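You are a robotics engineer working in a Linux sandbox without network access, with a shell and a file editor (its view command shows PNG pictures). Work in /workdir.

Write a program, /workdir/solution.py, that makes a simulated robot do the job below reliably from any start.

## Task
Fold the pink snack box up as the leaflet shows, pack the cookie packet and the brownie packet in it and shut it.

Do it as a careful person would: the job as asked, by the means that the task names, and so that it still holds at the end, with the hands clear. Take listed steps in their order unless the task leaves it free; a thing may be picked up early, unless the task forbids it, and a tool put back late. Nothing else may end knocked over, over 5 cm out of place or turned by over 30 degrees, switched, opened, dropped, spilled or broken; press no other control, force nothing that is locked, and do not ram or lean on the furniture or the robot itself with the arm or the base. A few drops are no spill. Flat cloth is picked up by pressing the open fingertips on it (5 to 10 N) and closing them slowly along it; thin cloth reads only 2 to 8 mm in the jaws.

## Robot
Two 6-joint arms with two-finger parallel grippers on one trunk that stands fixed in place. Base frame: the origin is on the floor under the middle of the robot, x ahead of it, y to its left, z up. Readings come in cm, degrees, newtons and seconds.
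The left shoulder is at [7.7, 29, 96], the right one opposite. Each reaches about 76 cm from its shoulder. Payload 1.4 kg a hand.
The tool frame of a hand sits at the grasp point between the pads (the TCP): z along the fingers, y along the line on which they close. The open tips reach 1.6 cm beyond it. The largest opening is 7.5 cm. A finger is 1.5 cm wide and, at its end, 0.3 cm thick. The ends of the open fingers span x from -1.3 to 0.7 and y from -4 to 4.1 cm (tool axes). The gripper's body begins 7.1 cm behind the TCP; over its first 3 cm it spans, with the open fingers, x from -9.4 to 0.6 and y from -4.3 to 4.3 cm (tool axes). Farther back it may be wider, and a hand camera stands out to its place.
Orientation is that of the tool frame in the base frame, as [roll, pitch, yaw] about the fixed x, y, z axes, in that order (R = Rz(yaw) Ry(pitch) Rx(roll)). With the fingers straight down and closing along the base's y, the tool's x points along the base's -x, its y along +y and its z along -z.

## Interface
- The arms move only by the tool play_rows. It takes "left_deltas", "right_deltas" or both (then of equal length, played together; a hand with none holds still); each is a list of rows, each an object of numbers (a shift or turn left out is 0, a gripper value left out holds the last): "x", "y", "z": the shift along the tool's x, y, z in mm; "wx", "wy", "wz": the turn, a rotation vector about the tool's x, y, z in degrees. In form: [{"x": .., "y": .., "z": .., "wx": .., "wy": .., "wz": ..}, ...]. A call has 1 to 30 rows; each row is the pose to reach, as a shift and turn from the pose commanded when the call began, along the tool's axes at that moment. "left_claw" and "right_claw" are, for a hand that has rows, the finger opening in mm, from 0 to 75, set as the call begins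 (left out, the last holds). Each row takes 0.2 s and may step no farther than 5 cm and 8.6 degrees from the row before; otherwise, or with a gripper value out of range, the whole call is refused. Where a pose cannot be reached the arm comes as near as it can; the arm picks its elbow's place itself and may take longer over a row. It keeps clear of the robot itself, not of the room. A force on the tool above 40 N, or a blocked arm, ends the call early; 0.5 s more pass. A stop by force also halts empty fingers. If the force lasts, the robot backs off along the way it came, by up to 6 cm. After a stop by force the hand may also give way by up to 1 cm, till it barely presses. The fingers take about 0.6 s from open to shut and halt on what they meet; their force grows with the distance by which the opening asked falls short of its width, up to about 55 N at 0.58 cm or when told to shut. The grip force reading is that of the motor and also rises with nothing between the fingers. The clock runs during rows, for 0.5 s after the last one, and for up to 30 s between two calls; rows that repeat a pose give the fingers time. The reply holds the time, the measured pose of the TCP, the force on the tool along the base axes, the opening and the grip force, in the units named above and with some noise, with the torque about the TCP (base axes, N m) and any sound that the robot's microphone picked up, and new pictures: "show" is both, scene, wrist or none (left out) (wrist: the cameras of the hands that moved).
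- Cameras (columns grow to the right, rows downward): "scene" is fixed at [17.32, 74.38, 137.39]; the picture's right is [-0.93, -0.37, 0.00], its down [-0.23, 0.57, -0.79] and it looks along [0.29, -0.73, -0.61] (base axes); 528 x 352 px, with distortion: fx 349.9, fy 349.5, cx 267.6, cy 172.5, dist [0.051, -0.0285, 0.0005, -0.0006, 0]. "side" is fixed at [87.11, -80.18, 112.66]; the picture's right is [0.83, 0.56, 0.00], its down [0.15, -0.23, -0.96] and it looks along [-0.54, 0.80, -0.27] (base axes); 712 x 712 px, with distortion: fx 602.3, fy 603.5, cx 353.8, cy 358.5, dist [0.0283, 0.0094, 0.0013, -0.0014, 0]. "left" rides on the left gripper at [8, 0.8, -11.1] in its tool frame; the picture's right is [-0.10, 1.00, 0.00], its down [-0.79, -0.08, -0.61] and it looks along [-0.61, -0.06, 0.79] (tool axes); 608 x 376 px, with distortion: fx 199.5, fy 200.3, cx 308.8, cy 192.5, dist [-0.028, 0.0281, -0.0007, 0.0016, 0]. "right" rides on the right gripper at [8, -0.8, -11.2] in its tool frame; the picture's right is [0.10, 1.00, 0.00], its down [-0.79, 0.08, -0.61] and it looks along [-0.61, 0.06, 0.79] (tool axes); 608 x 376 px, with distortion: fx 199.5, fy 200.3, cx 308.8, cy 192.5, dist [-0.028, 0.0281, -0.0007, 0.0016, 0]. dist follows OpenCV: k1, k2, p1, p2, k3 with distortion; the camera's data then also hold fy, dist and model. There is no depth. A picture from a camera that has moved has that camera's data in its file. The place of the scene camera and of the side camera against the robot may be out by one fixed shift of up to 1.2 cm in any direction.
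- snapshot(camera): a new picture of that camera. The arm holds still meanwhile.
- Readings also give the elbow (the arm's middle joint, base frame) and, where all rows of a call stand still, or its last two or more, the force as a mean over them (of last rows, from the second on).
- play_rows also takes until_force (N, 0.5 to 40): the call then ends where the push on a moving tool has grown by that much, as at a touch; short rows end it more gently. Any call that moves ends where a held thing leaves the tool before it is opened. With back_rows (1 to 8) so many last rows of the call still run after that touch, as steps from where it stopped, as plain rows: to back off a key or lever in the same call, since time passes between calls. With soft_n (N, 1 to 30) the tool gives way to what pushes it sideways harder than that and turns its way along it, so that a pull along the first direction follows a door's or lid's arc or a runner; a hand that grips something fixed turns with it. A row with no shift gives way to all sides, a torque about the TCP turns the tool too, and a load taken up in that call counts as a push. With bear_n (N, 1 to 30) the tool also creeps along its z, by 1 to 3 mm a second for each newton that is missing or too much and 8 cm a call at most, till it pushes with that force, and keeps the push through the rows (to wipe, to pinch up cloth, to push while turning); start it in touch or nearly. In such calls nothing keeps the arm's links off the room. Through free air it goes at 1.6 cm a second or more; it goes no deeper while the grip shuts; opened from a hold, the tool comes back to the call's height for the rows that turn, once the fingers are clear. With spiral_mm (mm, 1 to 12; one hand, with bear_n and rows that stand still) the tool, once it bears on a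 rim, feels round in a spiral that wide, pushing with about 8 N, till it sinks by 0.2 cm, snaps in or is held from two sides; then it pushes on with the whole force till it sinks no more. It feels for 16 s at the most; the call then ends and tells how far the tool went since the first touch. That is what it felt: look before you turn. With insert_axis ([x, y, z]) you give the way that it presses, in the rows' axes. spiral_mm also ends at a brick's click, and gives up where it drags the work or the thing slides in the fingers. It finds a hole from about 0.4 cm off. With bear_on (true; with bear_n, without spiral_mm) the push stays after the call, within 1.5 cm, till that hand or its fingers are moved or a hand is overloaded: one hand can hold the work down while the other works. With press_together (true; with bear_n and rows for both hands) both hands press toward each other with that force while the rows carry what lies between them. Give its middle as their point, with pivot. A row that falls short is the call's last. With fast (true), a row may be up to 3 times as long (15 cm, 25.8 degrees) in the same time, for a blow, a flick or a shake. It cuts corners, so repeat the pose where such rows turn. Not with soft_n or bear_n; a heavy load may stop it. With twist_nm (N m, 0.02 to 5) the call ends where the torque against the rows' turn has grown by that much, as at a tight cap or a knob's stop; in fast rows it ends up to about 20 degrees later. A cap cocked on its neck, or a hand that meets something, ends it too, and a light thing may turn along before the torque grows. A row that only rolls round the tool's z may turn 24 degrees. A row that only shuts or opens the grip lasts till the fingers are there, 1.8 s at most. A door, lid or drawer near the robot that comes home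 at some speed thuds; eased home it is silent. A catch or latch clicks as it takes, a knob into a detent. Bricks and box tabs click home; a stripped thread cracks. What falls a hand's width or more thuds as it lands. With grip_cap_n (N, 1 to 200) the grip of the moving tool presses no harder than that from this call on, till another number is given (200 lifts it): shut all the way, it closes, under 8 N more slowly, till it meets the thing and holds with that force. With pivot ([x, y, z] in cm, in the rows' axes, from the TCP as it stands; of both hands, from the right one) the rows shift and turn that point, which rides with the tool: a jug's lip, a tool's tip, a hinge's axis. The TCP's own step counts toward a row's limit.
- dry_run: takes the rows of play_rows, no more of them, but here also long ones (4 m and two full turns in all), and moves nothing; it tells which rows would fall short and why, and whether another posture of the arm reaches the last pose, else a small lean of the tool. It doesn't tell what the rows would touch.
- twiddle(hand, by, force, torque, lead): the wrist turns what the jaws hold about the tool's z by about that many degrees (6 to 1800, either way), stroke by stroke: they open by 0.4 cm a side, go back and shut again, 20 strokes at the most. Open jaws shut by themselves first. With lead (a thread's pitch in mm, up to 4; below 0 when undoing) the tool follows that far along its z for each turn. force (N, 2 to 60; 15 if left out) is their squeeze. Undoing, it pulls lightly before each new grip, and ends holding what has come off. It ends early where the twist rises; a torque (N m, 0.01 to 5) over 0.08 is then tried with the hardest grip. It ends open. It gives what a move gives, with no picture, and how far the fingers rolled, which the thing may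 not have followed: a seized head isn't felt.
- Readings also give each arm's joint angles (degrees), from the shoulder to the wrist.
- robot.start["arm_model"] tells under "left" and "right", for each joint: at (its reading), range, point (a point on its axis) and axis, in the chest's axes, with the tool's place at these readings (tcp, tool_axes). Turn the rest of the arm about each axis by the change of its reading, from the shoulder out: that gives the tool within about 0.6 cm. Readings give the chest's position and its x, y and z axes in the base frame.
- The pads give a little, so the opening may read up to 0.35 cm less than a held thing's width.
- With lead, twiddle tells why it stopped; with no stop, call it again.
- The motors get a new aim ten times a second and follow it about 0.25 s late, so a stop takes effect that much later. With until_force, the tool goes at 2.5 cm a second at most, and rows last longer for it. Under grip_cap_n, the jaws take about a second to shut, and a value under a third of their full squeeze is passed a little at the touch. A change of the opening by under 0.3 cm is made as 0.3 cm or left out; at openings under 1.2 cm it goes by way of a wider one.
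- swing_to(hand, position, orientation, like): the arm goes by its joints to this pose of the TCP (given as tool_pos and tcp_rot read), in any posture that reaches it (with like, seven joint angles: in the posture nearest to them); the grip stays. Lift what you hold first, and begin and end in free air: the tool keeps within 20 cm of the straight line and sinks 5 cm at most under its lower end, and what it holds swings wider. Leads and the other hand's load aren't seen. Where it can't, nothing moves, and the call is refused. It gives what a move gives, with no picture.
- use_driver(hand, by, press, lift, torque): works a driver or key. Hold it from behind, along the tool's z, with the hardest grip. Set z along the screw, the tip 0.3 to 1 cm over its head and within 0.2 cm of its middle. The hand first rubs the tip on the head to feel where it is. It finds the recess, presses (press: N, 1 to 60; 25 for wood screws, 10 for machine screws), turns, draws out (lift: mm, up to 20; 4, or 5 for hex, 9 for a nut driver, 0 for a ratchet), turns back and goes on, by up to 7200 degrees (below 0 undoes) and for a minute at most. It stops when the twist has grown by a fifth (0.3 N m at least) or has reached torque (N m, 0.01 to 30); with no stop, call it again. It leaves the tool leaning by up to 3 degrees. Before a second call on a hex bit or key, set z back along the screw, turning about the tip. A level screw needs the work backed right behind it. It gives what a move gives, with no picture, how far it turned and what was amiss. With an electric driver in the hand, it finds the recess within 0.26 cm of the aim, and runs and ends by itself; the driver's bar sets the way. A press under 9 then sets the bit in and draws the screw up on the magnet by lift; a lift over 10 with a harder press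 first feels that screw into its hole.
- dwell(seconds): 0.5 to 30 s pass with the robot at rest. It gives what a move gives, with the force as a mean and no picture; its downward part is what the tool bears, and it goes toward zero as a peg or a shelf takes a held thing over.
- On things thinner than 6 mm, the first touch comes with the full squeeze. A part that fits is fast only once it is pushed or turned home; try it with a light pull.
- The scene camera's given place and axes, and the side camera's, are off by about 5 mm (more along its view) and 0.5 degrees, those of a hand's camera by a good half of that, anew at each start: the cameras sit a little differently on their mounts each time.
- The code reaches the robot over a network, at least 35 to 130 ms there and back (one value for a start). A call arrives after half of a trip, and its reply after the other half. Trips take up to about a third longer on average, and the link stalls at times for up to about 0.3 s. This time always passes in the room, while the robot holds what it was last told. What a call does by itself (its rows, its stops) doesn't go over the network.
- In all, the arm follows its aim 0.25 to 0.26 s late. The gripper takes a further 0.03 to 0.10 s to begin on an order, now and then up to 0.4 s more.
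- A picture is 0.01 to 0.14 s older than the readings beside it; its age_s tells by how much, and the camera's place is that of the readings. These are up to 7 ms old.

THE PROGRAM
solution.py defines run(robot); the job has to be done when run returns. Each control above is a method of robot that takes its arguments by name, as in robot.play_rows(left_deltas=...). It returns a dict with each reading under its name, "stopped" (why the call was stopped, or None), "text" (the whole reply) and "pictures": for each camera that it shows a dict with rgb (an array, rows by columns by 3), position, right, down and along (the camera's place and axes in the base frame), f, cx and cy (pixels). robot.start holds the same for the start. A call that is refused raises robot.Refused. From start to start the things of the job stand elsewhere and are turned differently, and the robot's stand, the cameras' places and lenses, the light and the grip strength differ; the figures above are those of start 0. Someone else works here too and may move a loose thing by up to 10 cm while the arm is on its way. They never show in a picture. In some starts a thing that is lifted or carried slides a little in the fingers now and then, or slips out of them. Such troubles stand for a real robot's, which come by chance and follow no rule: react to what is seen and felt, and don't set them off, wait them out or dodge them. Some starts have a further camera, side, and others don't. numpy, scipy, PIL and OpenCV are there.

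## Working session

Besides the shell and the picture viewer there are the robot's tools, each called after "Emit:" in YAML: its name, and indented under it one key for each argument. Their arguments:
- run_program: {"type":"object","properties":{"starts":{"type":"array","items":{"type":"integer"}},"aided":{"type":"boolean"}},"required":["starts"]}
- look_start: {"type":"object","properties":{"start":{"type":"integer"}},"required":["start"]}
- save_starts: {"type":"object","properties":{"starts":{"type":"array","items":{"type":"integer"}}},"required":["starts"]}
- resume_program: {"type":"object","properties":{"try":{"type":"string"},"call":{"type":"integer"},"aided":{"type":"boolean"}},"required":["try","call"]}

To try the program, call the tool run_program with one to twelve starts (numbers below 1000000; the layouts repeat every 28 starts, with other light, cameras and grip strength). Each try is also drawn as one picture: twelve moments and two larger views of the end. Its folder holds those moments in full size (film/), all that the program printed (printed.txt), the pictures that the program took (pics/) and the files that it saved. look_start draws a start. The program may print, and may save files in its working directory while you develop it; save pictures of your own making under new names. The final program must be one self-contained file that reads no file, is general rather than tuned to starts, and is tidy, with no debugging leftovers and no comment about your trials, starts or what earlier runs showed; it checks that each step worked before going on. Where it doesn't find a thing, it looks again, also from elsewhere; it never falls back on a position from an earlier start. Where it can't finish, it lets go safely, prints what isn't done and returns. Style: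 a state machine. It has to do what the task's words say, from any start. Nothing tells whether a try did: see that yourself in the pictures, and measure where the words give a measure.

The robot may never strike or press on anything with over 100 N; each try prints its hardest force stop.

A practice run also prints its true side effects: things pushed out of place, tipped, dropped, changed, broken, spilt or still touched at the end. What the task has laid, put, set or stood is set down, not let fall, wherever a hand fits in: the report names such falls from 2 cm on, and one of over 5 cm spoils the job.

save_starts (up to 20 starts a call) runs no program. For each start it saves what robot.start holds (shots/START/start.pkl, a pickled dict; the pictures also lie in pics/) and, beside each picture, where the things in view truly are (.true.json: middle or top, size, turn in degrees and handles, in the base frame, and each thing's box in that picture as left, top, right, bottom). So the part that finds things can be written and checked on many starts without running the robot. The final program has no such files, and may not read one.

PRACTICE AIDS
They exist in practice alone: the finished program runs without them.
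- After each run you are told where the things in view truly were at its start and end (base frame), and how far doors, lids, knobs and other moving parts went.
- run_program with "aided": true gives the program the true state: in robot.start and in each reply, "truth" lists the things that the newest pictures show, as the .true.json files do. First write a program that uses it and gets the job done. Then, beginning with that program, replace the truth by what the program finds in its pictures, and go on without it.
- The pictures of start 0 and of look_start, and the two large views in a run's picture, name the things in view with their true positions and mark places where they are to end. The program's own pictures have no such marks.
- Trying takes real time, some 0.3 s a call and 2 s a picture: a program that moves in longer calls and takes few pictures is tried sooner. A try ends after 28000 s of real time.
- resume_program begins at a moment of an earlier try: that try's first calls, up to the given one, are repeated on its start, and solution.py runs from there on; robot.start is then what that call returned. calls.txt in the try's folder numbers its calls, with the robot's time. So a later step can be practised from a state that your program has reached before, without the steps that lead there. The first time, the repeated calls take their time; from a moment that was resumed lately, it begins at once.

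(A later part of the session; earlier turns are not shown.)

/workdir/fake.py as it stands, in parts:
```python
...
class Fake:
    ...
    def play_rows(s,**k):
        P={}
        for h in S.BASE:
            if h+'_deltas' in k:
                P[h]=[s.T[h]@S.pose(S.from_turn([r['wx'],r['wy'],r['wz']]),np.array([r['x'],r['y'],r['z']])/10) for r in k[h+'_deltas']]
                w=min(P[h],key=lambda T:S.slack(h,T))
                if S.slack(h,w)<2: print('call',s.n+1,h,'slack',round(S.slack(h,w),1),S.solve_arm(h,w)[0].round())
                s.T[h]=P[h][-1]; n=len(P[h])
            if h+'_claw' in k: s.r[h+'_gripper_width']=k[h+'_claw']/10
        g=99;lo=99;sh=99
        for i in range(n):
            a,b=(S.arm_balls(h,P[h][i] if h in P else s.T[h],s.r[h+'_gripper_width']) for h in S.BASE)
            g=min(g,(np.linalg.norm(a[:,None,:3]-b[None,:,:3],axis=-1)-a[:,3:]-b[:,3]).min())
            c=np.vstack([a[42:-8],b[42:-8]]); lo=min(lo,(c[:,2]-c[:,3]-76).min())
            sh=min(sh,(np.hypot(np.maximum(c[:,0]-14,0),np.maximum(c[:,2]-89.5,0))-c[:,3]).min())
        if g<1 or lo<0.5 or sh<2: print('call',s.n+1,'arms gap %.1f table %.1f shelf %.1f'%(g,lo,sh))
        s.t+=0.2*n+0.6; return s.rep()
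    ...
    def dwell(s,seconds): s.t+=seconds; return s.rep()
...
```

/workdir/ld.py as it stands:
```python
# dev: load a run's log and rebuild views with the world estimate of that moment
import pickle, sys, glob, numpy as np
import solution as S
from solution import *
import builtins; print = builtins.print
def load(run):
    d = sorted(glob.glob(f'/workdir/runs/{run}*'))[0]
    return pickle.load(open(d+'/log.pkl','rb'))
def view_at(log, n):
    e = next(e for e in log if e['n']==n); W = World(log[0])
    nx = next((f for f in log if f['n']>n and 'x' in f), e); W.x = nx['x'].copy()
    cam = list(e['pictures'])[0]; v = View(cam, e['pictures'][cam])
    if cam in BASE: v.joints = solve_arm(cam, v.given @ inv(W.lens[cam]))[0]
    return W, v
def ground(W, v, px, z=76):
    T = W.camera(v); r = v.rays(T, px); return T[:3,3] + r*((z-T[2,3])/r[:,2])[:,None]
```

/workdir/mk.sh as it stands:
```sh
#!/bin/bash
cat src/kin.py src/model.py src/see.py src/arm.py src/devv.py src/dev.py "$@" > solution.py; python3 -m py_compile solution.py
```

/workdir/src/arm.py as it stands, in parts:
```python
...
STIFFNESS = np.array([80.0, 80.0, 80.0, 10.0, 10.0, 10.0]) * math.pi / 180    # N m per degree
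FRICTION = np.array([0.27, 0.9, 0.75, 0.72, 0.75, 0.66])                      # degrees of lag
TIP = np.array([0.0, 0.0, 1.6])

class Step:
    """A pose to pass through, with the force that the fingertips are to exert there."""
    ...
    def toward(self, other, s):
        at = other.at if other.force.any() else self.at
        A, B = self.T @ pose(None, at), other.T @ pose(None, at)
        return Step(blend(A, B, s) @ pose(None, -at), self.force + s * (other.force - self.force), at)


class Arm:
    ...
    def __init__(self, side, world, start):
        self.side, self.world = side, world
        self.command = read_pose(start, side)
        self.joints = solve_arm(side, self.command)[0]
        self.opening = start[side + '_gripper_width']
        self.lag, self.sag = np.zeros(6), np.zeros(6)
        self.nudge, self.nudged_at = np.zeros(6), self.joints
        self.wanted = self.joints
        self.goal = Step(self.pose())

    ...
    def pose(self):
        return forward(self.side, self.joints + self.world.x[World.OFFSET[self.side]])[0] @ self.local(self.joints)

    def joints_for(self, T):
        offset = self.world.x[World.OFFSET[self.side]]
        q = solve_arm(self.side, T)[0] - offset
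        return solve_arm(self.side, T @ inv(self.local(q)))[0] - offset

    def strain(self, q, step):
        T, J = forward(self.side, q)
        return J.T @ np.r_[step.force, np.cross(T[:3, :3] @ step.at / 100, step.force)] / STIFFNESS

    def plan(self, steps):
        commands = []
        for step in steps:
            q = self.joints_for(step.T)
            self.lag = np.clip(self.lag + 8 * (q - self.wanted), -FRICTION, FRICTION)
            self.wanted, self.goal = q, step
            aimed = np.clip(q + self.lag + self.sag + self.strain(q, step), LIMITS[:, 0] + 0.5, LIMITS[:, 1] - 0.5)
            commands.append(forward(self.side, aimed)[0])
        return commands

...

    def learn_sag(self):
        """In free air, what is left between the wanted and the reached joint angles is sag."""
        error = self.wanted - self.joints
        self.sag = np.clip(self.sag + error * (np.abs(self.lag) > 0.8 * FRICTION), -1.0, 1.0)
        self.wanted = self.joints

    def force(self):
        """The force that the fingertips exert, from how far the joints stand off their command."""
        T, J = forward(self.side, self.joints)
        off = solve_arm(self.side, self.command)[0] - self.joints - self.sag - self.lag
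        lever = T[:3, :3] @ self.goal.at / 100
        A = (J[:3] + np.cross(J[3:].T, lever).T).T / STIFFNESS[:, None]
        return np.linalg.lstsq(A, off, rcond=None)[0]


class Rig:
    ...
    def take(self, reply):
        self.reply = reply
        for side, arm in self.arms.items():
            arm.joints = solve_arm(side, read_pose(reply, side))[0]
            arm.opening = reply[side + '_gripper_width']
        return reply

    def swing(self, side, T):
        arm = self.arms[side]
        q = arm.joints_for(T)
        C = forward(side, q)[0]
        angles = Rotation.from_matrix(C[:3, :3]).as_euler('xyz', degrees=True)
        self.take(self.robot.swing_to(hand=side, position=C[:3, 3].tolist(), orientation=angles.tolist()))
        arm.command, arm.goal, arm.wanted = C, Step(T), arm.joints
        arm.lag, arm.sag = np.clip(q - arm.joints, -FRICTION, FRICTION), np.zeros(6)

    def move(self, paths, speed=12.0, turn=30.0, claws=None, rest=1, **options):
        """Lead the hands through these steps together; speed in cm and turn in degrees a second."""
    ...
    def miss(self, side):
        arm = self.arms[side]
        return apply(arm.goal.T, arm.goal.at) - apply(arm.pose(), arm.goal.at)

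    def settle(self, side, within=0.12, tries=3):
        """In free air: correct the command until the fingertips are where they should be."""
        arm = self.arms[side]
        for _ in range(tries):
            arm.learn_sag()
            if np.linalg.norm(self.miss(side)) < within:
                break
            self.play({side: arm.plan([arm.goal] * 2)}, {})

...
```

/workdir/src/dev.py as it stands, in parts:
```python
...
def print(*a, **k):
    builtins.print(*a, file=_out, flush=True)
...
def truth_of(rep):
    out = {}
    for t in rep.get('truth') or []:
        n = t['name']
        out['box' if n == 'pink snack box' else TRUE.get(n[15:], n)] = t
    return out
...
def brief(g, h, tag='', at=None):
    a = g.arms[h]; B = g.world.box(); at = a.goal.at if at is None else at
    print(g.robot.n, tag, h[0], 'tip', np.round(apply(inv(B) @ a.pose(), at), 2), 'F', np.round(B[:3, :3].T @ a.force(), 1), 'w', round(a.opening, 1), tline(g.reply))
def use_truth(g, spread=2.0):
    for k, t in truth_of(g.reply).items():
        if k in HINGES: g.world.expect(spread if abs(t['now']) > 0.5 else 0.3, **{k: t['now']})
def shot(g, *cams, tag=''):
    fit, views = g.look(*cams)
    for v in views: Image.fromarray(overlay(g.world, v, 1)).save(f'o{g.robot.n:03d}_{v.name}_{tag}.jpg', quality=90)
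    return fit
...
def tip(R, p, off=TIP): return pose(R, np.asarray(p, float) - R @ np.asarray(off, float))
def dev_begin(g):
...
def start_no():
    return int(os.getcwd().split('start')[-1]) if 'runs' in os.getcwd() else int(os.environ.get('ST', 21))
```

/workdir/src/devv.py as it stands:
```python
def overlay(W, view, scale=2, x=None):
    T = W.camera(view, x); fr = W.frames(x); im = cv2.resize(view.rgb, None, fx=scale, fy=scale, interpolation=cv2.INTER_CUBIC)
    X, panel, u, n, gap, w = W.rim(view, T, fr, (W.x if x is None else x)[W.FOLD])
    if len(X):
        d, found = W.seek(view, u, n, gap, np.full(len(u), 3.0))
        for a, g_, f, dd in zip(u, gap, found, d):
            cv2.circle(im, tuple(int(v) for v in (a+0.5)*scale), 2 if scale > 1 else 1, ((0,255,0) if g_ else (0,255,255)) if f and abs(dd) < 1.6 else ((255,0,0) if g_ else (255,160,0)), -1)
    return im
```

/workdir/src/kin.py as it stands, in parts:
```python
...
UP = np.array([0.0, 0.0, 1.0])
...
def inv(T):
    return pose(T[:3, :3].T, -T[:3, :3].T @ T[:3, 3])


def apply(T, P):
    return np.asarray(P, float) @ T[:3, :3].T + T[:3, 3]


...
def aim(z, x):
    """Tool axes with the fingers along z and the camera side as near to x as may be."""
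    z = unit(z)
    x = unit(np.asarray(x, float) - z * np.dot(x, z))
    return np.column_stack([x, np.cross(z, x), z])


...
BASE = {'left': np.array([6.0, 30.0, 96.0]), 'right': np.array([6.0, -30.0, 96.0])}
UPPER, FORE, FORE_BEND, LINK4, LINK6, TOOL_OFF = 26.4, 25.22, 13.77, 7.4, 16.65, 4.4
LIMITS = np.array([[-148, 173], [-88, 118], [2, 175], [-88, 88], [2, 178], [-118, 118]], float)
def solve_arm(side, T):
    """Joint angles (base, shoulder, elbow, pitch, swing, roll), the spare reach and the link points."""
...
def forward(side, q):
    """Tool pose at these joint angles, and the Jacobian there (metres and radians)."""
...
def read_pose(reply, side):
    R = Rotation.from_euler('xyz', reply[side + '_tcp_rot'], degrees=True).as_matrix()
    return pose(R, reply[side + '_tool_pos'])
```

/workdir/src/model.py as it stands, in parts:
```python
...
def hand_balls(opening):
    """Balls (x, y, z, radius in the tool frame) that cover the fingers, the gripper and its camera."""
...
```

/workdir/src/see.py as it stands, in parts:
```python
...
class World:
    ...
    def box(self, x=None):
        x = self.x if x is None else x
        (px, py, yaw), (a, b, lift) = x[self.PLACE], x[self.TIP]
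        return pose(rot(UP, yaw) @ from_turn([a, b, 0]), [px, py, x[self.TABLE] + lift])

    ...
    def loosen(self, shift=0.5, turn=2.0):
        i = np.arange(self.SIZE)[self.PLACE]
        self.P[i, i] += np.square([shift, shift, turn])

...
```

```bash
cd /workdir && cat > an3.py <<'EOF'
from ld import *
for run in sys.argv[2:]:
    log=load(run); h=sys.argv[1]; prev=None; pc=None
    print(run)
    for e in log:
        if e['call'] not in ('play_rows','swing_to') or e['n']>24: continue
        q=solve_arm(h,read_pose(e,h))[0]; c=solve_arm(h,e['cmd'][h])[0]
        if pc is not None and abs(c-pc).max()>1e-3 and e['call']=='play_rows': print(e['n'],'dq',np.round(q-prev,1),'cmd-q',np.round(c-q,2), 'q',np.round(q))
        prev=q; pc=c
EOF
python3 an3.py right 008_start21 008_start49 008_start77; python3 - <<'EOF'
from ld import *
log=load('008_start77')
print(log[22]['text'])
EOF
```

```text
008_start21
3 dq [-0. -0.  0. -0.  0. -0.] cmd-q [ 0.01  0.02 -0.02  0.   -0.    0.01] q [-36.   5. 102.  73.  90. -36.]
4 dq [ 86.7  42.2 -41.2 -23.7   0.1  35.9] cmd-q [-0.04  1.77 -2.3   1.54 -0.6  -1.01] q [51. 47. 61. 49. 90.  0.]
6 dq [  7.   -2.6  15.  -10.7  -1.  -48.9] cmd-q [ 0.26 -1.98  0.91 -1.2  -0.68 -0.91] q [ 58.  45.  76.  39.  89. -49.]
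8 dq [-14.7  -0.4   0.6  -0.8   5.9  95.6] cmd-q [-0.34 -1.93  0.76 -0.86  0.73  1.1 ] q [43. 45. 76. 38. 95. 47.]
10 dq [-23.7 -48.5  38.   21.3  -1.1 -57.7] cmd-q [-0.67 -0.3   0.22  1.07 -0.45 -1.42] q [ 19.  -4. 114.  59.  94. -11.]
18 dq [ 19.6  43.1 -18.5 -35.6  17.2 -29.9] cmd-q [ 0.32  0.92 -0.98 -0.37  1.01 -0.79] q [ 39.  39.  96.  24. 111. -41.]
19 dq [ 0.  -0.  -0.2  0.3  0.4 -0.5] cmd-q [ 0.35  0.99 -0.99  1.09  0.88 -0.46] q [ 39.  39.  96.  24. 111. -41.]
20 dq [ 0.1  2.   0.8 -2.6 -0.1  0.3] cmd-q [ 0.32  1.37  0.77 -1.09 -0.14  0.93] q [ 39.  41.  97.  21. 111. -41.]
21 dq [ 0.   0.2  0.2  1.9 -0.8  0.3] cmd-q [ 0.32  3.34  2.37  3.66 -2.05  0.63] q [ 39.  41.  97.  23. 110. -41.]
008_start49
3 dq [0. 0. 0. 0. 0. 0.] cmd-q [-0.  0. -0.  0. -0. -0.] q [-36.   5.  92.  83.  90. -35.]
4 dq [ 86.3  43.2 -32.2 -33.7   0.4  35.3] cmd-q [ 0.07  1.21 -1.36  1.25 -0.72 -0.72] q [50. 48. 60. 50. 90.  0.]
6 dq [  7.   -4.   17.2 -12.3  -1.5 -48.2] cmd-q [ 0.24 -1.82  0.36 -0.5  -0.53 -1.15] q [ 57.  44.  77.  37.  88. -48.]
8 dq [-14.8   0.   -0.5   0.2   6.3  95.4] cmd-q [-0.36 -2.    0.91 -0.98  0.63  0.99] q [43. 44. 76. 38. 95. 47.]
10 dq [-23.8 -47.6  37.6  21.7  -1.1 -58. ] cmd-q [-0.43 -1.1   0.65  0.83 -0.54 -1.05] q [ 19.  -4. 114.  59.  94. -11.]
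18 dq [ 19.8  42.  -17.3 -35.9  17.2 -29.4] cmd-q [ 0.25  1.21 -1.24 -0.56  0.94 -1.03] q [ 39.  38.  97.  23. 111. -41.]
19 dq [ 0.   0.3 -0.9  0.2  0.2 -0.7] cmd-q [ 0.04  1.24 -0.86  0.65  0.95 -0.66] q [ 39.  39.  96.  24. 111. -41.]
20 dq [-0.2  0.1  0.4  0.1  0.2  0.3] cmd-q [0.01 1.14 0.57 0.22 0.72 0.7 ] q [ 39.  39.  96.  24. 111. -41.]
21 dq [ 0.2 -0.2  0.1 -0.4 -0.3  0.2] cmd-q [ 0.2   0.46 -0.12 -0.27 -0.67  0.5 ] q [ 39.  39.  96.  23. 111. -41.]
22 dq [ 0.1  2.2  0.8 -2.9 -0.3  0.1] cmd-q [ 0.14  1.29  0.66 -0.81 -0.41  0.42] q [ 39.  41.  97.  20. 111. -41.]
23 dq [-0.   0.1  0.5 -0.  -0.3 -0.1] cmd-q [ 0.02  4.1   2.72  5.54 -2.68  0.38] q [ 39.  41.  98.  20. 110. -41.]
008_start77
3 dq [0. 0. 0. 0. 0. 0.] cmd-q [-0. -0.  0. -0.  0.  0.] q [-37.   6. 101.  74.  90. -36.]
4 dq [ 87.   41.5 -40.9 -24.3   0.1  36.2] cmd-q [ 0.04  1.79 -1.72  1.24 -0.63 -0.93] q [50. 47. 60. 50. 90.  0.]
6 dq [  6.9  -3.2  15.8 -11.3  -1.1 -48.3] cmd-q [ 0.48 -1.91  1.05 -1.15 -0.8  -1.13] q [ 57.  44.  76.  38.  89. -48.]
8 dq [-14.4  -0.1   0.1  -0.3   5.5  95.5] cmd-q [-0.35 -1.79  0.69 -0.87  0.84  0.87] q [43. 44. 76. 38. 94. 48.]
10 dq [-23.8 -47.5  37.5  21.8  -1.2 -58.2] cmd-q [-0.39 -0.89  0.39  0.98 -0.69 -1.16] q [ 19.  -3. 113.  60.  93. -11.]
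18 dq [ 19.6  43.  -18.8 -35.2  17.2 -29.9] cmd-q [ 0.76  0.44 -0.29 -1.03  0.77 -0.48] q [ 39.  40.  95.  25. 110. -41.]
19 dq [ 0.5 -0.2  0.8 -0.7  0.2 -0. ] cmd-q [ 0.76 -1.66  0.92 -0.61  0.62  1.07] q [ 39.  39.  96.  24. 110. -41.]
20 dq [ 0.   0.  -0.4  0.9 -0.1  0.3] cmd-q [ 0.7  -1.96 -0.5   0.38 -0.63  1.  ] q [ 39.  39.  95.  25. 110. -41.]
21 dq [-0.  -0.1  0.2 -0.3 -0.2 -0. ] cmd-q [ 0.51 -2.06  0.14 -1.19 -0.77  0.41] q [ 39.  39.  95.  25. 110. -41.]
22 dq [ 0.1  0.7  1.3 -3.5 -0.1  0.1] cmd-q [ 0.46  1.38  0.77 -1.06 -0.7   0.35] q [ 39.  40.  97.  21. 110. -41.]
23 dq [-0.   0.  -1.4  3.9 -1.  -0.1] cmd-q [ 0.22  0.86  0.13  0.72 -0.61  0.15] q [ 39.  40.  95.  25. 109. -41.]
24 dq [ 1.5 -1.7  5.8 -3.2 -1.   1.8] cmd-q [ 1.34 -0.18  1.54  1.84  1.23  1.42] q [ 41.  38. 101.  22. 108. -39.]
time: 40.7
left_tool_pos: [33.05, 24.14, 89.96]
left_tcp_rot: [-177.8, -3.4, -179.2]
left_contact_force: [3.3, 0.5, -0.1]
left_mean force: [2.71, -0.67, -0.15]
left_wrist_torque: [0.04, 0.01, -0.02]
left_gripper_width: 7.47
left_grip_force: 0.1
left_joint angles: [9.0, 15.8, 0.0, 105.7, 61.4, 87.2, 9.8]
left_elbow: [15.08, 28.6, 121.39]
right_tool_pos: [39.91, 1.54, 79.1]
right_tcp_rot: [-179.5, 29.6, -96.1]
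right_contact_force: [-0.5, 0.4, 1.9]
right_mean force: [0.25, -0.28, 1.63]
right_wrist_torque: [0.04, 0.06, 0.01]
right_gripper_width: 0.0
right_grip_force: 42.3
right_joint angles: [39.3, 40.0, 0.0, 96.5, 21.1, 70.1, -40.6]
right_elbow: [20.71, -18.0, 116.19]
right joints allow a turn about the tool's z of: [160.0, -70.0]
chest position: [0.01, -0.0, 96.01]
chest axes: [[1.0, 0.0, 0.0], [0.0, 1.0, 0.0], [0.0, 0.0, 1.0]]
```

```bash
cd /workdir && cat > an4.py <<'EOF'
from ld import *
rows=[]
for d in sorted(glob.glob('runs/00[78]*')):
    log=pickle.load(open(d+'/log.pkl','rb'))
    for h in BASE:
        prev=pc=None
        for e in log:
            if e['call'] not in ('play_rows','swing_to'): continue
            T=read_pose(e,h); q,_,L=solve_arm(h,T); c=solve_arm(h,e['cmd'][h])[0]
            if pc is not None and e['call']=='play_rows' and T[2,3]>78.6 and abs(c-q).max()<2.6 and 'reach' not in e['text'] and (h=='left' or e['n']<20):
                r=np.hypot(*(np.vstack([L,T[:3,3]])-BASE[h])[:,:2].T)
                for j in range(6):
                    if abs(q[j]-prev[j])>0.5: rows.append((int(d[5:8])*100+int(d[-2:]),h=='left',j,np.sign(q[j]-prev[j]),c[j]-q[j],abs(q[j]-prev[j]),*r))
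            prev,pc=q,c
R=np.array(rows,float)
for j in range(6):
    for l in (0,1):
        A=R[(R[:,2]==j)&(R[:,1]==l)]
        s=A[:,3]; y=A[:,4]; ext=(A[:,8]-30)/10 if j==1 else (A[:,8]-A[:,7]-20)/10
        X=np.c_[s,np.ones(len(s)),s*ext,ext] if j in(1,2) else np.c_[s,np.ones(len(s))]
        b=np.linalg.lstsq(X,y,rcond=None)[0]
        print('J',j+1,'left' if l else 'right',len(s),b.round(2),'res',(y-X@b).std().round(2), 'big',np.mean((y*s)[A[:,5]>10]).round(2),'small',np.mean((y*s)[A[:,5]<4]).round(2))
A=R[(R[:,2]==1)]
for l in (0,1):
  for s in (1,-1):
    B=A[(A[:,1]==l)&(A[:,3]==s)]; B=B[np.argsort(B[:,8])]
    print(l,s,' '.join(f'{b[8]:.0f}:{b[4]:.1f}' for b in B))
EOF
python3 an4.py
```

```text
J 1 right 20 [ 0.34 -0.09] res 0.19 big 0.32 small nan
J 1 left 41 [ 0.19 -0.02] res 0.21 big 0.12 small 0.26
J 2 right 16 [ 0.63 -0.34  0.67  0.06] res 0.27 big 1.04 small 1.86
J 2 left 54 [ 0.8   0.03  0.56 -0.38] res 0.66 big 0.61 small 0.9
J 3 right 19 [ 0.9   0.32  0.39 -1.81] res 0.29 big 0.94 small 0.82
J 3 left 52 [ 0.63 -0.24 -0.5  -0.39] res 0.53 big 0.44 small 0.66
J 4 right 20 [0.58 0.33] res 0.83 big 0.32 small 0.66
J 4 left 53 [0.47 0.06] res 0.47 big 0.14 small 0.57
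J 5 right 17 [0.7  0.09] res 0.15 big 0.92 small 0.6
J 5 left 39 [0.44 0.07] res 0.49 big 0.83 small 0.42
J 6 right 22 [ 0.52 -0.43] res 0.62 big 0.65 small 0.48
J 6 left 49 [0.58 0.03] res 0.31 big 0.67 small 0.49
0 1 35:0.9 40:1.2 40:0.9 41:0.4 47:1.8 47:1.8 47:1.4 47:1.2
0 -1 25:-0.3 25:-0.5 25:-1.1 26:-0.9 44:-1.8 45:-1.9 45:-1.7 45:-2.0
1 1 23:0.8 24:0.8 24:0.6 25:0.6 28:0.9 28:0.8 28:0.8 28:0.8 30:1.0 42:1.2 42:1.1 42:1.0 42:0.9
1 -1 23:-0.9 23:0.5 24:-0.8 24:-1.1 24:-0.8 24:0.9 24:1.1 26:0.6 28:-0.9 28:-0.7 28:-1.0 28:-1.1 28:-1.1 29:-1.0 29:-1.0 29:-1.1 29:-1.2 29:1.3 29:-1.7 29:-1.3 29:0.9 29:0.7 29:0.7 30:0.7 30:-0.9 30:-1.2 30:-1.3 30:-0.9 30:-1.2 31:-1.4 31:-1.3 31:-1.4 31:-1.3 33:-1.0 33:-1.0 33:-0.9 33:-1.2 40:-1.5 40:-1.6 40:-1.8 40:-1.8
numpy/_core/fromnumeric.py:3860: RuntimeWarning: Mean of empty slice.
  return _methods._mean(a, axis=axis, dtype=dtype,
numpy/_core/_methods.py:144: RuntimeWarning: invalid value encountered in scalar divide
  ret = ret.dtype.type(ret / rcount)
```

```bash
cd /workdir && python3 - <<'EOF'
s=open('src/arm.py').read()
s=s.replace("""FRICTION = np.array([0.27, 0.9, 0.75, 0.72, 0.75, 0.66])                      # degrees of lag
""","""FRICTION = np.array([0.3, 0.95, 0.85, 0.8, 0.72, 0.75])                       # degrees of lag
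""")
s=s.replace("""        self.lag, self.sag = np.zeros(6), np.zeros(6)
        self.nudge""","""        self.way, self.learnt = np.zeros(6), np.zeros((2, 6))
        self.nudge""")
s=s.replace("""    def plan(self, steps):
        commands = []
        for step in steps:
            q = self.joints_for(step.T)
            self.lag = np.clip(self.lag + 8 * (q - self.wanted), -FRICTION, FRICTION)
            self.wanted, self.goal = q, step
            aimed = np.clip(q + self.lag + self.sag + self.strain(q, step), LIMITS[:, 0] + 0.5, LIMITS[:, 1] - 0.5)
""","""    def lag(self, q):
        \"\"\"How far each joint stays behind its command, by the way that it last went.\"\"\"
        T = forward(self.side, q)[0]
        load = np.linalg.norm((apply(T, (-TOOL_OFF, 0, -LINK6)) - BASE[self.side])[:2]) - 30
        band = FRICTION + (0, 0.037 * load, 0, 0, 0, 0)
        up, down = band + self.learnt[0], self.learnt[1] - band
        return (up + down) / 2 + self.way * (up - down) / 2 - (0, 0.1 + 0.012 * load, 0, 0, 0, 0)

    def plan(self, steps):
        commands = []
        for step in steps:
            q = self.joints_for(step.T)
            self.way = np.clip(self.way + 10 * (q - self.wanted), -1, 1)
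            self.wanted, self.goal = q, step
            aimed = np.clip(q + self.lag(q) + self.strain(q, step), LIMITS[:, 0] + 0.5, LIMITS[:, 1] - 0.5)
""")
s=s.replace("""    def learn_sag(self):
        \"\"\"In free air, what is left between the wanted and the reached joint angles is sag.\"\"\"
        error = self.wanted - self.joints
        self.sag = np.clip(self.sag + error * (np.abs(self.lag) > 0.8 * FRICTION), -1.0, 1.0)
        self.wanted = self.joints
""","""    def learn(self):
        \"\"\"In free air, what is left between the wanted and the reached joint angles is friction.\"\"\"
        error = self.wanted - self.joints
        self.learnt = np.clip(self.learnt + 0.8 * error * np.array([self.way > 0.8, self.way < -0.8]), -0.8, 0.8)

    def anchor(self):
        \"\"\"Take the place that the hand has got to as the place that it was sent to.\"\"\"
        self.goal = Step(self.pose(), self.goal.force, self.goal.at)
        self.wanted = self.joints_for(self.goal.T)
""")
s=s.replace("- self.joints - self.sag - self.lag","- self.joints - self.lag(self.joints)")
s=s.replace("        arm.lag, arm.sag = np.clip(q - arm.joints, -FRICTION, FRICTION), np.zeros(6)\n","        arm.way = np.clip((q - arm.joints) / FRICTION, -1, 1)\n")
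s=s.replace("""            arm.learn_sag()
            if np.linalg.norm(self.miss(side)) < within:
                break
""","""            arm.learn()
            if np.linalg.norm(self.miss(side)) < within:
                break
            error = arm.joints_for(arm.goal.T) - arm.joints
            arm.way = np.where(np.abs(error) > 0.12, np.sign(error), 0.7 * arm.way)
""")
s=s.replace("at = other.at if other.force.any() else self.at","at = other.at")
open('src/arm.py','w').write(s)
EOF
cat > e6.py <<'EOF'
def exp(g):
    dev_begin(g); Wd = g.world; var = start_no()//28
    W = lambda *p: apply(Wd.box(), p)
    D = lambda *v: Wd.box()[:3,:3] @ np.array(v, float)
    ang = lambda n: truth_of(g.reply).get(n, {'now': -99})['now']
    def touch(h, R, p, o, f):
        g.move({h: Step(tip(R, p-(0,0,0.25), o), at=o)}, speed=2, rest=2); brief(g,h,'touch')
        g.arms[h].anchor(); p = apply(g.arms[h].pose(), o)
        if f: g.move({h: Step(tip(R, p, o), (0,0,-f), o)}, speed=2); brief(g,h,'press')
        return p
    g.move({'left': down((34,28,90))}, speed=20)
    Rr = aim(D(-0.45,0.15,-0.85), D(1,0,0)); o=(0.6,0,1.6)
    hp = ((4.5,0),(-3,0),(4.5,0))[var]
    g.move({'right': Step(tip(Rr, W(*hp,1.5), o), at=o)}, claws={'right':0}, speed=20); g.settle('right'); brief(g,'right')
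    p = touch('right', Rr, W(*hp,0.26), o, 22)
    Wd.loosen(0.2,0.5)
    wd=7.5; lean = math.radians(5)
    name, C, n, L, forces = (('front', np.array([-6.5,-6.15,0]), np.array([0,1.,0]), 5.33, (8,11)),
                     ('outerL', np.array([-8.83,0,0]), np.array([1.,0,0]), 11.07, (3,5)),
                     ('ear_fL', np.array([-8.5,-8.4,0]), np.array([1.,0,0]), 5.7, (3,5)))[var]
    Rl = aim(D(*(n*math.sin(lean)-UP*math.cos(lean))), D(*np.cross(UP,n)) if var == 0 else D(0,-1,0))
    sgn = 1 if Rl[2,1] < 0 else -1
    off = (0, sgn*wd/2, 1.6)
    S = lambda y,z,fy=0,fz=0: Step(tip(Rl, W(*(C+n*y+UP*z)), off), D(*(n*fy+UP*fz)), off)
    cs = lambda a: math.cos(math.radians(a)); sn = lambda a: math.sin(math.radians(a))
    g.move({'left': S(-L-0.4,5)}, claws={'left':wd}, speed=15)
    for f in forces:
        g.move({'left': S(-L-0.4,2)}, speed=6); shot(g,'left')
        g.move({'left': S(-L-0.35,0.8)}, speed=3); g.settle('left'); brief(g,'left','hover')
        q = apply(inv(Wd.box()), touch('left', Rl, W(*(C-n*(L+0.35))), off, 0)); z0 = q[2]
        g.move({'left': S(-L,z0,2,-1)}, speed=2, rest=2); brief(g,'left',f'push 2')
        g.move({'left': S(-L,z0,f,0)}, speed=2, rest=2); brief(g,'left',f'push {f}')
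        for a in (3,6,9,12,16,20,25,30,36,45):
            ft = min(2.5, a/3) * (1 if var == 0 else 0.4)
            g.move({'left': S(-L*cs(a), z0+L*sn(a), f*cs(a)+ft*sn(a), -f*sn(a)+ft*cs(a))}, speed=1.5); brief(g,'left',f'lift {a}')
            if a >= 9 and ang(name) < 1.5: break
        if ang(name) > 8: break
        g.move({'left': S(-L-0.4,3)}, speed=6); Wd.loosen(0.3,1)
    else: return
    use_truth(g); shot(g,'left')
    a = ang(name)
    g.move({'left': [S(-L*cs(a), L*sn(a)), S(-L*cs(a)-2, L*sn(a))]}, speed=3); brief(g,'left','let go')
    g.take(g.robot.dwell(seconds=4)); brief(g,'left','dwell')
    if ang(name) < 7: return
    g.move({'left': [S(-L-1, L*sn(a)), S(-L-1, 0.3)]}, speed=5); brief(g,'left','down')
    arc = lambda a: S(-L*cs(a), max(0.3, L*sn(a)-1.0)) if a <= 90 else S(-(L-1)*cs(a), (L-1)*sn(a))
    lo = 20
    for top in (60,90,110,130):
        g.move({'left': [arc(a) for a in range(lo,top+1,5)]}, speed=4, rest=2); brief(g,'left',top)
        g.move({'left': [arc(a) for a in range(top,lo-1,-5)]}, speed=4); brief(g,'left','back')
        g.take(g.robot.dwell(seconds=4)); brief(g,'left','dwell')
    use_truth(g); shot(g,'left','scene')
    g.take(g.robot.dwell(seconds=30)); brief(g,'left','dwell')
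EOF
sed -i 's/c=np.vstack(\[a\[42:-8\],b\[42:-8\]\])/c=np.vstack([a[48:-8],b[48:-8]])/' fake.py
./mk.sh e6.py; for s in 21 49 77; do ST=$s python3 fake.py 21 | tail -4; done
```

```text
cal [0. 0. 0. 0. 0. 0. 0. 0. 0. 0. 0. 0.] [ 76.   37.5   7.9 -97. ]
time 81.2 calls 47
call 48 arms gap 7.8 table -0.5 shelf 12.1
call 49 arms gap 7.7 table -0.5 shelf 12.1
call 50 arms gap 9.3 table -0.5 shelf 12.1
time 81.20000000000003 calls 50
cal [0. 0. 0. 0. 0. 0. 0. 0. 0. 0. 0. 0.] [ 76.   37.5   7.9 -97. ]
time 77.40000000000002 calls 47
```

```bash
cd /workdir && ST=49 python3 fake.py 21 | head -8; python3 - <<'EOF'
from ld import *
b=hand_balls(7.5); print(len(b)); print(b[44:52])
EOF
```

```text
cal [0. 0. 0. 0. 0. 0. 0. 0. 0. 0. 0. 0.] [ 76.   37.5   7.9 -97. ]
call 23 arms gap 8.5 table -0.5 shelf 12.1
call 24 arms gap 10.8 table -0.5 shelf 12.1
call 25 arms gap 10.1 table -0.5 shelf 12.1
call 27 arms gap 9.7 table -0.5 shelf 12.1
call 28 arms gap 11.0 table -0.5 shelf 12.1
call 29 arms gap 10.2 table -0.5 shelf 12.1
call 30 arms gap 10.5 table -0.5 shelf 12.1
72
[[ 0.    4.95 -5.8   1.2 ]
 [-2.5   4.95 -5.8   1.2 ]
 [-5.    4.95 -5.8   1.2 ]
 [-7.5   4.95 -5.8   1.2 ]
 [-0.6  -3.3  -7.9   1.6 ]
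 [-0.6  -1.1  -7.9   1.6 ]
 [-0.6   1.1  -7.9   1.6 ]
 [-0.6   3.3  -7.9   1.6 ]]
```

Emit:
run_program:
  starts: [21,49,77]
  aided: true

```text
start 21: the program ran to its end; ended at 85 s after 50 calls; force stops 0; side effects: snack box is still touched; picture: runs/009_start21/film.png
truly, at the start (base frame, cm): pink snack box middle [37.5, 7.9, 76.1], turned -97.0 degrees; cookie packet middle [48.5, -13.7, 77.6], turned -103.0 degrees; pink snack box inside top [37.9, 7.9, 76.3], turned -97.0 degrees; brownie packet middle [46.4, -22.2, 77.6], turned -103.0 degrees; pink snack box front wall middle [28.8, 9.0, 76.1], turned to 0.0 degrees (shut 90.0, open 0.0); pink snack box right front ear middle [27.6, -2.2, 76.1], turned to -0.0 degrees (shut 90.0, open 0.0); pink snack box left front ear middle [30.2, 20.1, 76.1], turned to -0.0 degrees (shut 90.0, open 0.0); pink snack box right outer wall middle [36.1, -3.5, 76.1], turned to 0.0 degrees (shut 90.0, open 0.0); pink snack box right wall top middle [35.8, -6.4, 76.1], turned to 0.0 degrees (shut 90.0, open 0.0); pink snack box left outer wall middle [38.8, 19.4, 76.1], turned to 0.0 degrees (shut 90.0, open 0.0); pink snack box right inner wall middle [35.4, -9.4, 76.1], turned to 0.0 degrees (shut 90.0, open 0.0); pink snack box back wall middle [46.2, 6.9, 76.1], turned to -0.0 degrees (shut 90.0, open 0.0); pink snack box left wall top middle [39.2, 22.3, 76.1], turned to 0.0 degrees (shut 90.0, open 0.0); pink snack box right back ear middle [44.8, -4.2, 76.1], turned to 0.0 degrees (shut 90.0, open 0.0); pink snack box left inner wall middle [39.5, 25.2, 76.1], turned to 0.0 degrees (shut 90.0, open 0.0); pink snack box left back ear middle [47.4, 18.0, 76.1], turned to 0.0 degrees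 (shut 90.0, open 0.0)
truly, at the end (base frame, cm): pink snack box middle [37.5, 7.9, 76.1], turned -97.0 degrees; cookie packet middle [48.5, -13.7, 77.6], turned -103.0 degrees; pink snack box inside top [37.9, 7.9, 76.3], turned -97.0 degrees; brownie packet middle [46.4, -22.2, 77.6], turned -103.0 degrees; pink snack box right outer wall middle [36.2, -3.5, 76.2], turned to 0.0 degrees (shut 90.0, open 0.0); pink snack box left front ear middle [30.2, 20.1, 76.2], turned to -0.0 degrees (shut 90.0, open 0.0); pink snack box right wall top middle [35.8, -6.5, 76.2], turned to -0.0 degrees (shut 90.0, open 0.0); pink snack box back wall middle [46.3, 6.9, 76.2], turned to 0.0 degrees (shut 90.0, open 0.0); pink snack box front wall middle [28.8, 8.9, 76.2], turned to 0.0 degrees (shut 90.0, open 0.0); pink snack box right back ear middle [44.8, -4.2, 76.2], turned to 0.0 degrees (shut 90.0, open 0.0); pink snack box right front ear middle [27.6, -2.2, 76.2], turned to 0.0 degrees (shut 90.0, open 0.0); pink snack box left outer wall middle [38.9, 19.3, 76.2], turned to 0.0 degrees (shut 90.0, open 0.0); pink snack box right inner wall middle [35.5, -9.4, 76.2], turned to -0.0 degrees (shut 90.0, open 0.0); pink snack box left wall top middle [39.2, 22.3, 76.2], turned to -0.0 degrees (shut 90.0, open 0.0); pink snack box left inner wall middle [39.6, 25.2, 76.2], turned to -0.0 degrees (shut 90.0, open 0.0); pink snack box lid middle [54.8, 5.9, 76.2], turned to -0.0 degrees (shut 90.0, open 0.0)
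truly, parts that move: pink snack box front wall turns from 90 (shut) to 0 (open) degrees: 0 at the start, 0 to 0 on the way, 0 at the end; pink snack box right front ear turns from 90 (shut) to 0 (open) degrees: -0 at the start, -0 to -0 on the way, 0 at the end; pink snack box left front ear turns from 90 (shut) to 0 (open) degrees: -0 at the start, -0 to -0 on the way, -0 at the end; pink snack box right outer wall turns from 90 (shut) to 0 (open) degrees: 0 at the start, 0 to 0 on the way, 0 at the end; pink snack box right wall top turns from 90 (shut) to 0 (open) degrees: 0 at the start, 0 to 0 on the way, -0 at the end; pink snack box left outer wall turns from 90 (shut) to 0 (open) degrees: 0 at the start, 0 to 0 on the way, 0 at the end; pink snack box right inner wall turns from 90 (shut) to 0 (open) degrees: 0 at the start, 0 to 0 on the way, -0 at the end; pink snack box back wall turns from 90 (shut) to 0 (open) degrees: -0 at the start, -0 to -0 on the way, 0 at the end

start 49: the program ran to its end; ended at 88 s after 58 calls; force stops 0; side effects: snack box is still touched; picture: runs/009_start49/film.png
truly, at the start (base frame, cm): pink snack box middle [37.5, 7.9, 76.1], turned -97.0 degrees; cookie packet middle [48.5, -13.7, 77.6], turned -103.0 degrees; pink snack box inside top [37.9, 7.9, 76.3], turned -97.0 degrees; brownie packet middle [46.4, -22.2, 77.6], turned -103.0 degrees; pink snack box front wall middle [28.8, 9.0, 76.1], turned to 0.0 degrees (shut 90.0, open 0.0); pink snack box left front ear middle [30.2, 20.1, 76.1], turned to -0.0 degrees (shut 90.0, open 0.0); pink snack box left outer wall middle [38.8, 19.4, 76.1], turned to 0.0 degrees (shut 90.0, open 0.0); pink snack box right front ear middle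 [27.6, -2.2, 76.1], turned to -0.0 degrees (shut 90.0, open 0.0); pink snack box right outer wall middle [36.1, -3.5, 76.1], turned to 0.0 degrees (shut 90.0, open 0.0); pink snack box left wall top middle [39.2, 22.3, 76.1], turned to 0.0 degrees (shut 90.0, open 0.0); pink snack box back wall middle [46.2, 6.9, 76.1], turned to -0.0 degrees (shut 90.0, open 0.0); pink snack box right wall top middle [35.8, -6.4, 76.1], turned to 0.0 degrees (shut 90.0, open 0.0); pink snack box left inner wall middle [39.5, 25.2, 76.1], turned to 0.0 degrees (shut 90.0, open 0.0); pink snack box left back ear middle [47.4, 18.0, 76.1], turned to 0.0 degrees (shut 90.0, open 0.0); pink snack box right back ear middle [44.8, -4.2, 76.1], turned to 0.0 degrees (shut 90.0, open 0.0); pink snack box right inner wall middle [35.4, -9.4, 76.1], turned to 0.0 degrees (shut 90.0, open 0.0)
truly, at the end (base frame, cm): pink snack box middle [37.5, 7.3, 76.1], turned -97.0 degrees; cookie packet middle [48.5, -13.7, 77.6], turned -103.0 degrees; pink snack box inside top [37.9, 7.2, 76.3], turned -97.0 degrees; brownie packet middle [46.4, -22.2, 77.6], turned -103.0 degrees; pink snack box left inner wall middle [39.5, 24.6, 76.2], turned to -0.3 degrees (shut 90.0, open 0.0); pink snack box left wall top middle [39.1, 21.7, 76.2], turned to -0.4 degrees (shut 90.0, open 0.0); pink snack box left outer wall middle [38.8, 18.7, 76.2], turned to 0.4 degrees (shut 90.0, open 0.0); pink snack box front wall middle [28.8, 8.3, 76.2], turned to 0.1 degrees (shut 90.0, open 0.0); pink snack box back wall middle [46.3, 6.3, 76.1], turned to 0.0 degrees (shut 90.0, open 0.0); pink snack box left back ear middle [47.4, 17.4, 76.2], turned to 0.0 degrees (shut 90.0, open 0.0); pink snack box left front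 ear middle [30.2, 19.4, 76.2], turned to 0.0 degrees (shut 90.0, open 0.0); pink snack box right outer wall middle [36.2, -4.2, 76.2], turned to 0.0 degrees (shut 90.0, open 0.0); pink snack box right front ear middle [27.6, -2.9, 76.2], turned to -0.0 degrees (shut 90.0, open 0.0); pink snack box right back ear middle [44.8, -4.9, 76.2], turned to 0.0 degrees (shut 90.0, open 0.0); pink snack box right wall top middle [35.8, -7.1, 76.2], turned to -0.0 degrees (shut 90.0, open 0.0); pink snack box lid middle [54.8, 5.3, 76.1], turned to 0.0 degrees (shut 90.0, open 0.0)
truly, parts that move: pink snack box front wall turns from 90 (shut) to 0 (open) degrees: 0 at the start, 0 to 0.1 on the way, 0.1 at the end; pink snack box left front ear turns from 90 (shut) to 0 (open) degrees: -0 at the start, -0 to -0 on the way, 0 at the end; pink snack box left outer wall turns from 90 (shut) to 0 (open) degrees: 0 at the start, 0 to 12.9 on the way, 0.4 at the end; pink snack box right front ear turns from 90 (shut) to 0 (open) degrees: -0 at the start, -0 to -0 on the way, -0 at the end; pink snack box right outer wall turns from 90 (shut) to 0 (open) degrees: 0 at the start, 0 to 0 on the way, 0 at the end; pink snack box left wall top turns from 90 (shut) to 0 (open) degrees: 0 at the start, -0.4 to 10.4 on the way, -0.4 at the end; pink snack box back wall turns from 90 (shut) to 0 (open) degrees: -0 at the start, -0 to -0 on the way, 0 at the end; pink snack box right wall top turns from 90 (shut) to 0 (open) degrees: 0 at the start, 0 to 0 on the way, -0 at the end

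start 77: the program ran to its end; ended at 145 s after 61 calls; force stops 0; side effects: snack box is still touched; picture: runs/009_start77/film.png
truly, at the start (base frame, cm): pink snack box middle [37.5, 7.9, 76.1], turned -97.0 degrees; cookie packet middle [48.5, -13.7, 77.6], turned -103.0 degrees; pink snack box inside top [37.9, 7.9, 76.3], turned -97.0 degrees; brownie packet middle [46.4, -22.2, 77.6], turned -103.0 degrees; pink snack box front wall middle [28.8, 9.0, 76.1], turned to 0.0 degrees (shut 90.0, open 0.0); pink snack box left front ear middle [30.2, 20.1, 76.1], turned to -0.0 degrees (shut 90.0, open 0.0); pink snack box left outer wall middle [38.8, 19.4, 76.1], turned to 0.0 degrees (shut 90.0, open 0.0); pink snack box left wall top middle [39.2, 22.3, 76.1], turned to 0.0 degrees (shut 90.0, open 0.0); pink snack box right front ear middle [27.6, -2.2, 76.1], turned to -0.0 degrees (shut 90.0, open 0.0); pink snack box left inner wall middle [39.5, 25.2, 76.1], turned to 0.0 degrees (shut 90.0, open 0.0); pink snack box back wall middle [46.2, 6.9, 76.1], turned to -0.0 degrees (shut 90.0, open 0.0); pink snack box right outer wall middle [36.1, -3.5, 76.1], turned to 0.0 degrees (shut 90.0, open 0.0); pink snack box left back ear middle [47.4, 18.0, 76.1], turned to 0.0 degrees (shut 90.0, open 0.0); pink snack box right wall top middle [35.8, -6.4, 76.1], turned to 0.0 degrees (shut 90.0, open 0.0); pink snack box right back ear middle [44.8, -4.2, 76.1], turned to 0.0 degrees (shut 90.0, open 0.0); pink snack box right inner wall middle [35.4, -9.4, 76.1], turned to 0.0 degrees (shut 90.0, open 0.0)
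truly, at the end (base frame, cm): pink snack box middle [37.5, 7.9, 76.1], turned -97.0 degrees; cookie packet middle [48.5, -13.7, 77.6], turned -103.0 degrees; pink snack box inside top [37.9, 7.9, 76.3], turned -97.0 degrees; brownie packet middle [46.4, -22.2, 77.6], turned -103.0 degrees; pink snack box left front ear middle [30.1, 19.1, 78.2], turned to 49.1 degrees (shut 90.0, open 0.0); pink snack box right outer wall middle [36.1, -3.5, 76.2], turned to 0.0 degrees (shut 90.0, open 0.0); pink snack box right wall top middle [35.8, -6.5, 76.2], turned to -0.0 degrees (shut 90.0, open 0.0); pink snack box right front ear middle [27.6, -2.2, 76.2], turned to 0.0 degrees (shut 90.0, open 0.0); pink snack box left outer wall middle [38.8, 19.3, 76.1], turned to -0.0 degrees (shut 90.0, open 0.0); pink snack box left wall top middle [39.2, 22.3, 76.2], turned to -0.0 degrees (shut 90.0, open 0.0); pink snack box front wall middle [28.8, 8.9, 76.2], turned to 0.0 degrees (shut 90.0, open 0.0); pink snack box left inner wall middle [39.5, 25.2, 76.2], turned to -0.0 degrees (shut 90.0, open 0.0); pink snack box right back ear middle [44.8, -4.2, 76.2], turned to 0.0 degrees (shut 90.0, open 0.0); pink snack box right inner wall middle [35.5, -9.4, 76.2], turned to -0.0 degrees (shut 90.0, open 0.0); pink snack box back wall middle [46.2, 6.9, 76.1], turned to 0.0 degrees (shut 90.0, open 0.0); pink snack box left back ear middle [47.4, 18.0, 76.2], turned to -0.0 degrees (shut 90.0, open 0.0)
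truly, parts that move: pink snack box front wall turns from 90 (shut) to 0 (open) degrees: 0 at the start, 0 to 0.2 on the way, 0 at the end; pink snack box left front ear turns from 90 (shut) to 0 (open) degrees: -0 at the start, -0 to 89.9 on the way, 49.1 at the end; pink snack box left outer wall turns from 90 (shut) to 0 (open) degrees: 0 at the start, 0 to 0 on the way, -0 at the end; pink snack box left wall top turns from 90 (shut) to 0 (open) degrees: 0 at the start, 0 to 0 on the way, -0 at the end; pink snack box right front ear turns from 90 (shut) to 0 (open) degrees: -0 at the start, -0 to -0 on the way, 0 at the end; pink snack box left inner wall turns from 90 (shut) to 0 (open) degrees: 0 at the start, 0 to 0 on the way, -0 at the end; pink snack box back wall turns from 90 (shut) to 0 (open) degrees: -0 at the start, -0 to -0 on the way, 0 at the end; pink snack box right outer wall turns from 90 (shut) to 0 (open) degrees: 0 at the start, 0 to 0 on the way, 0 at the end
```

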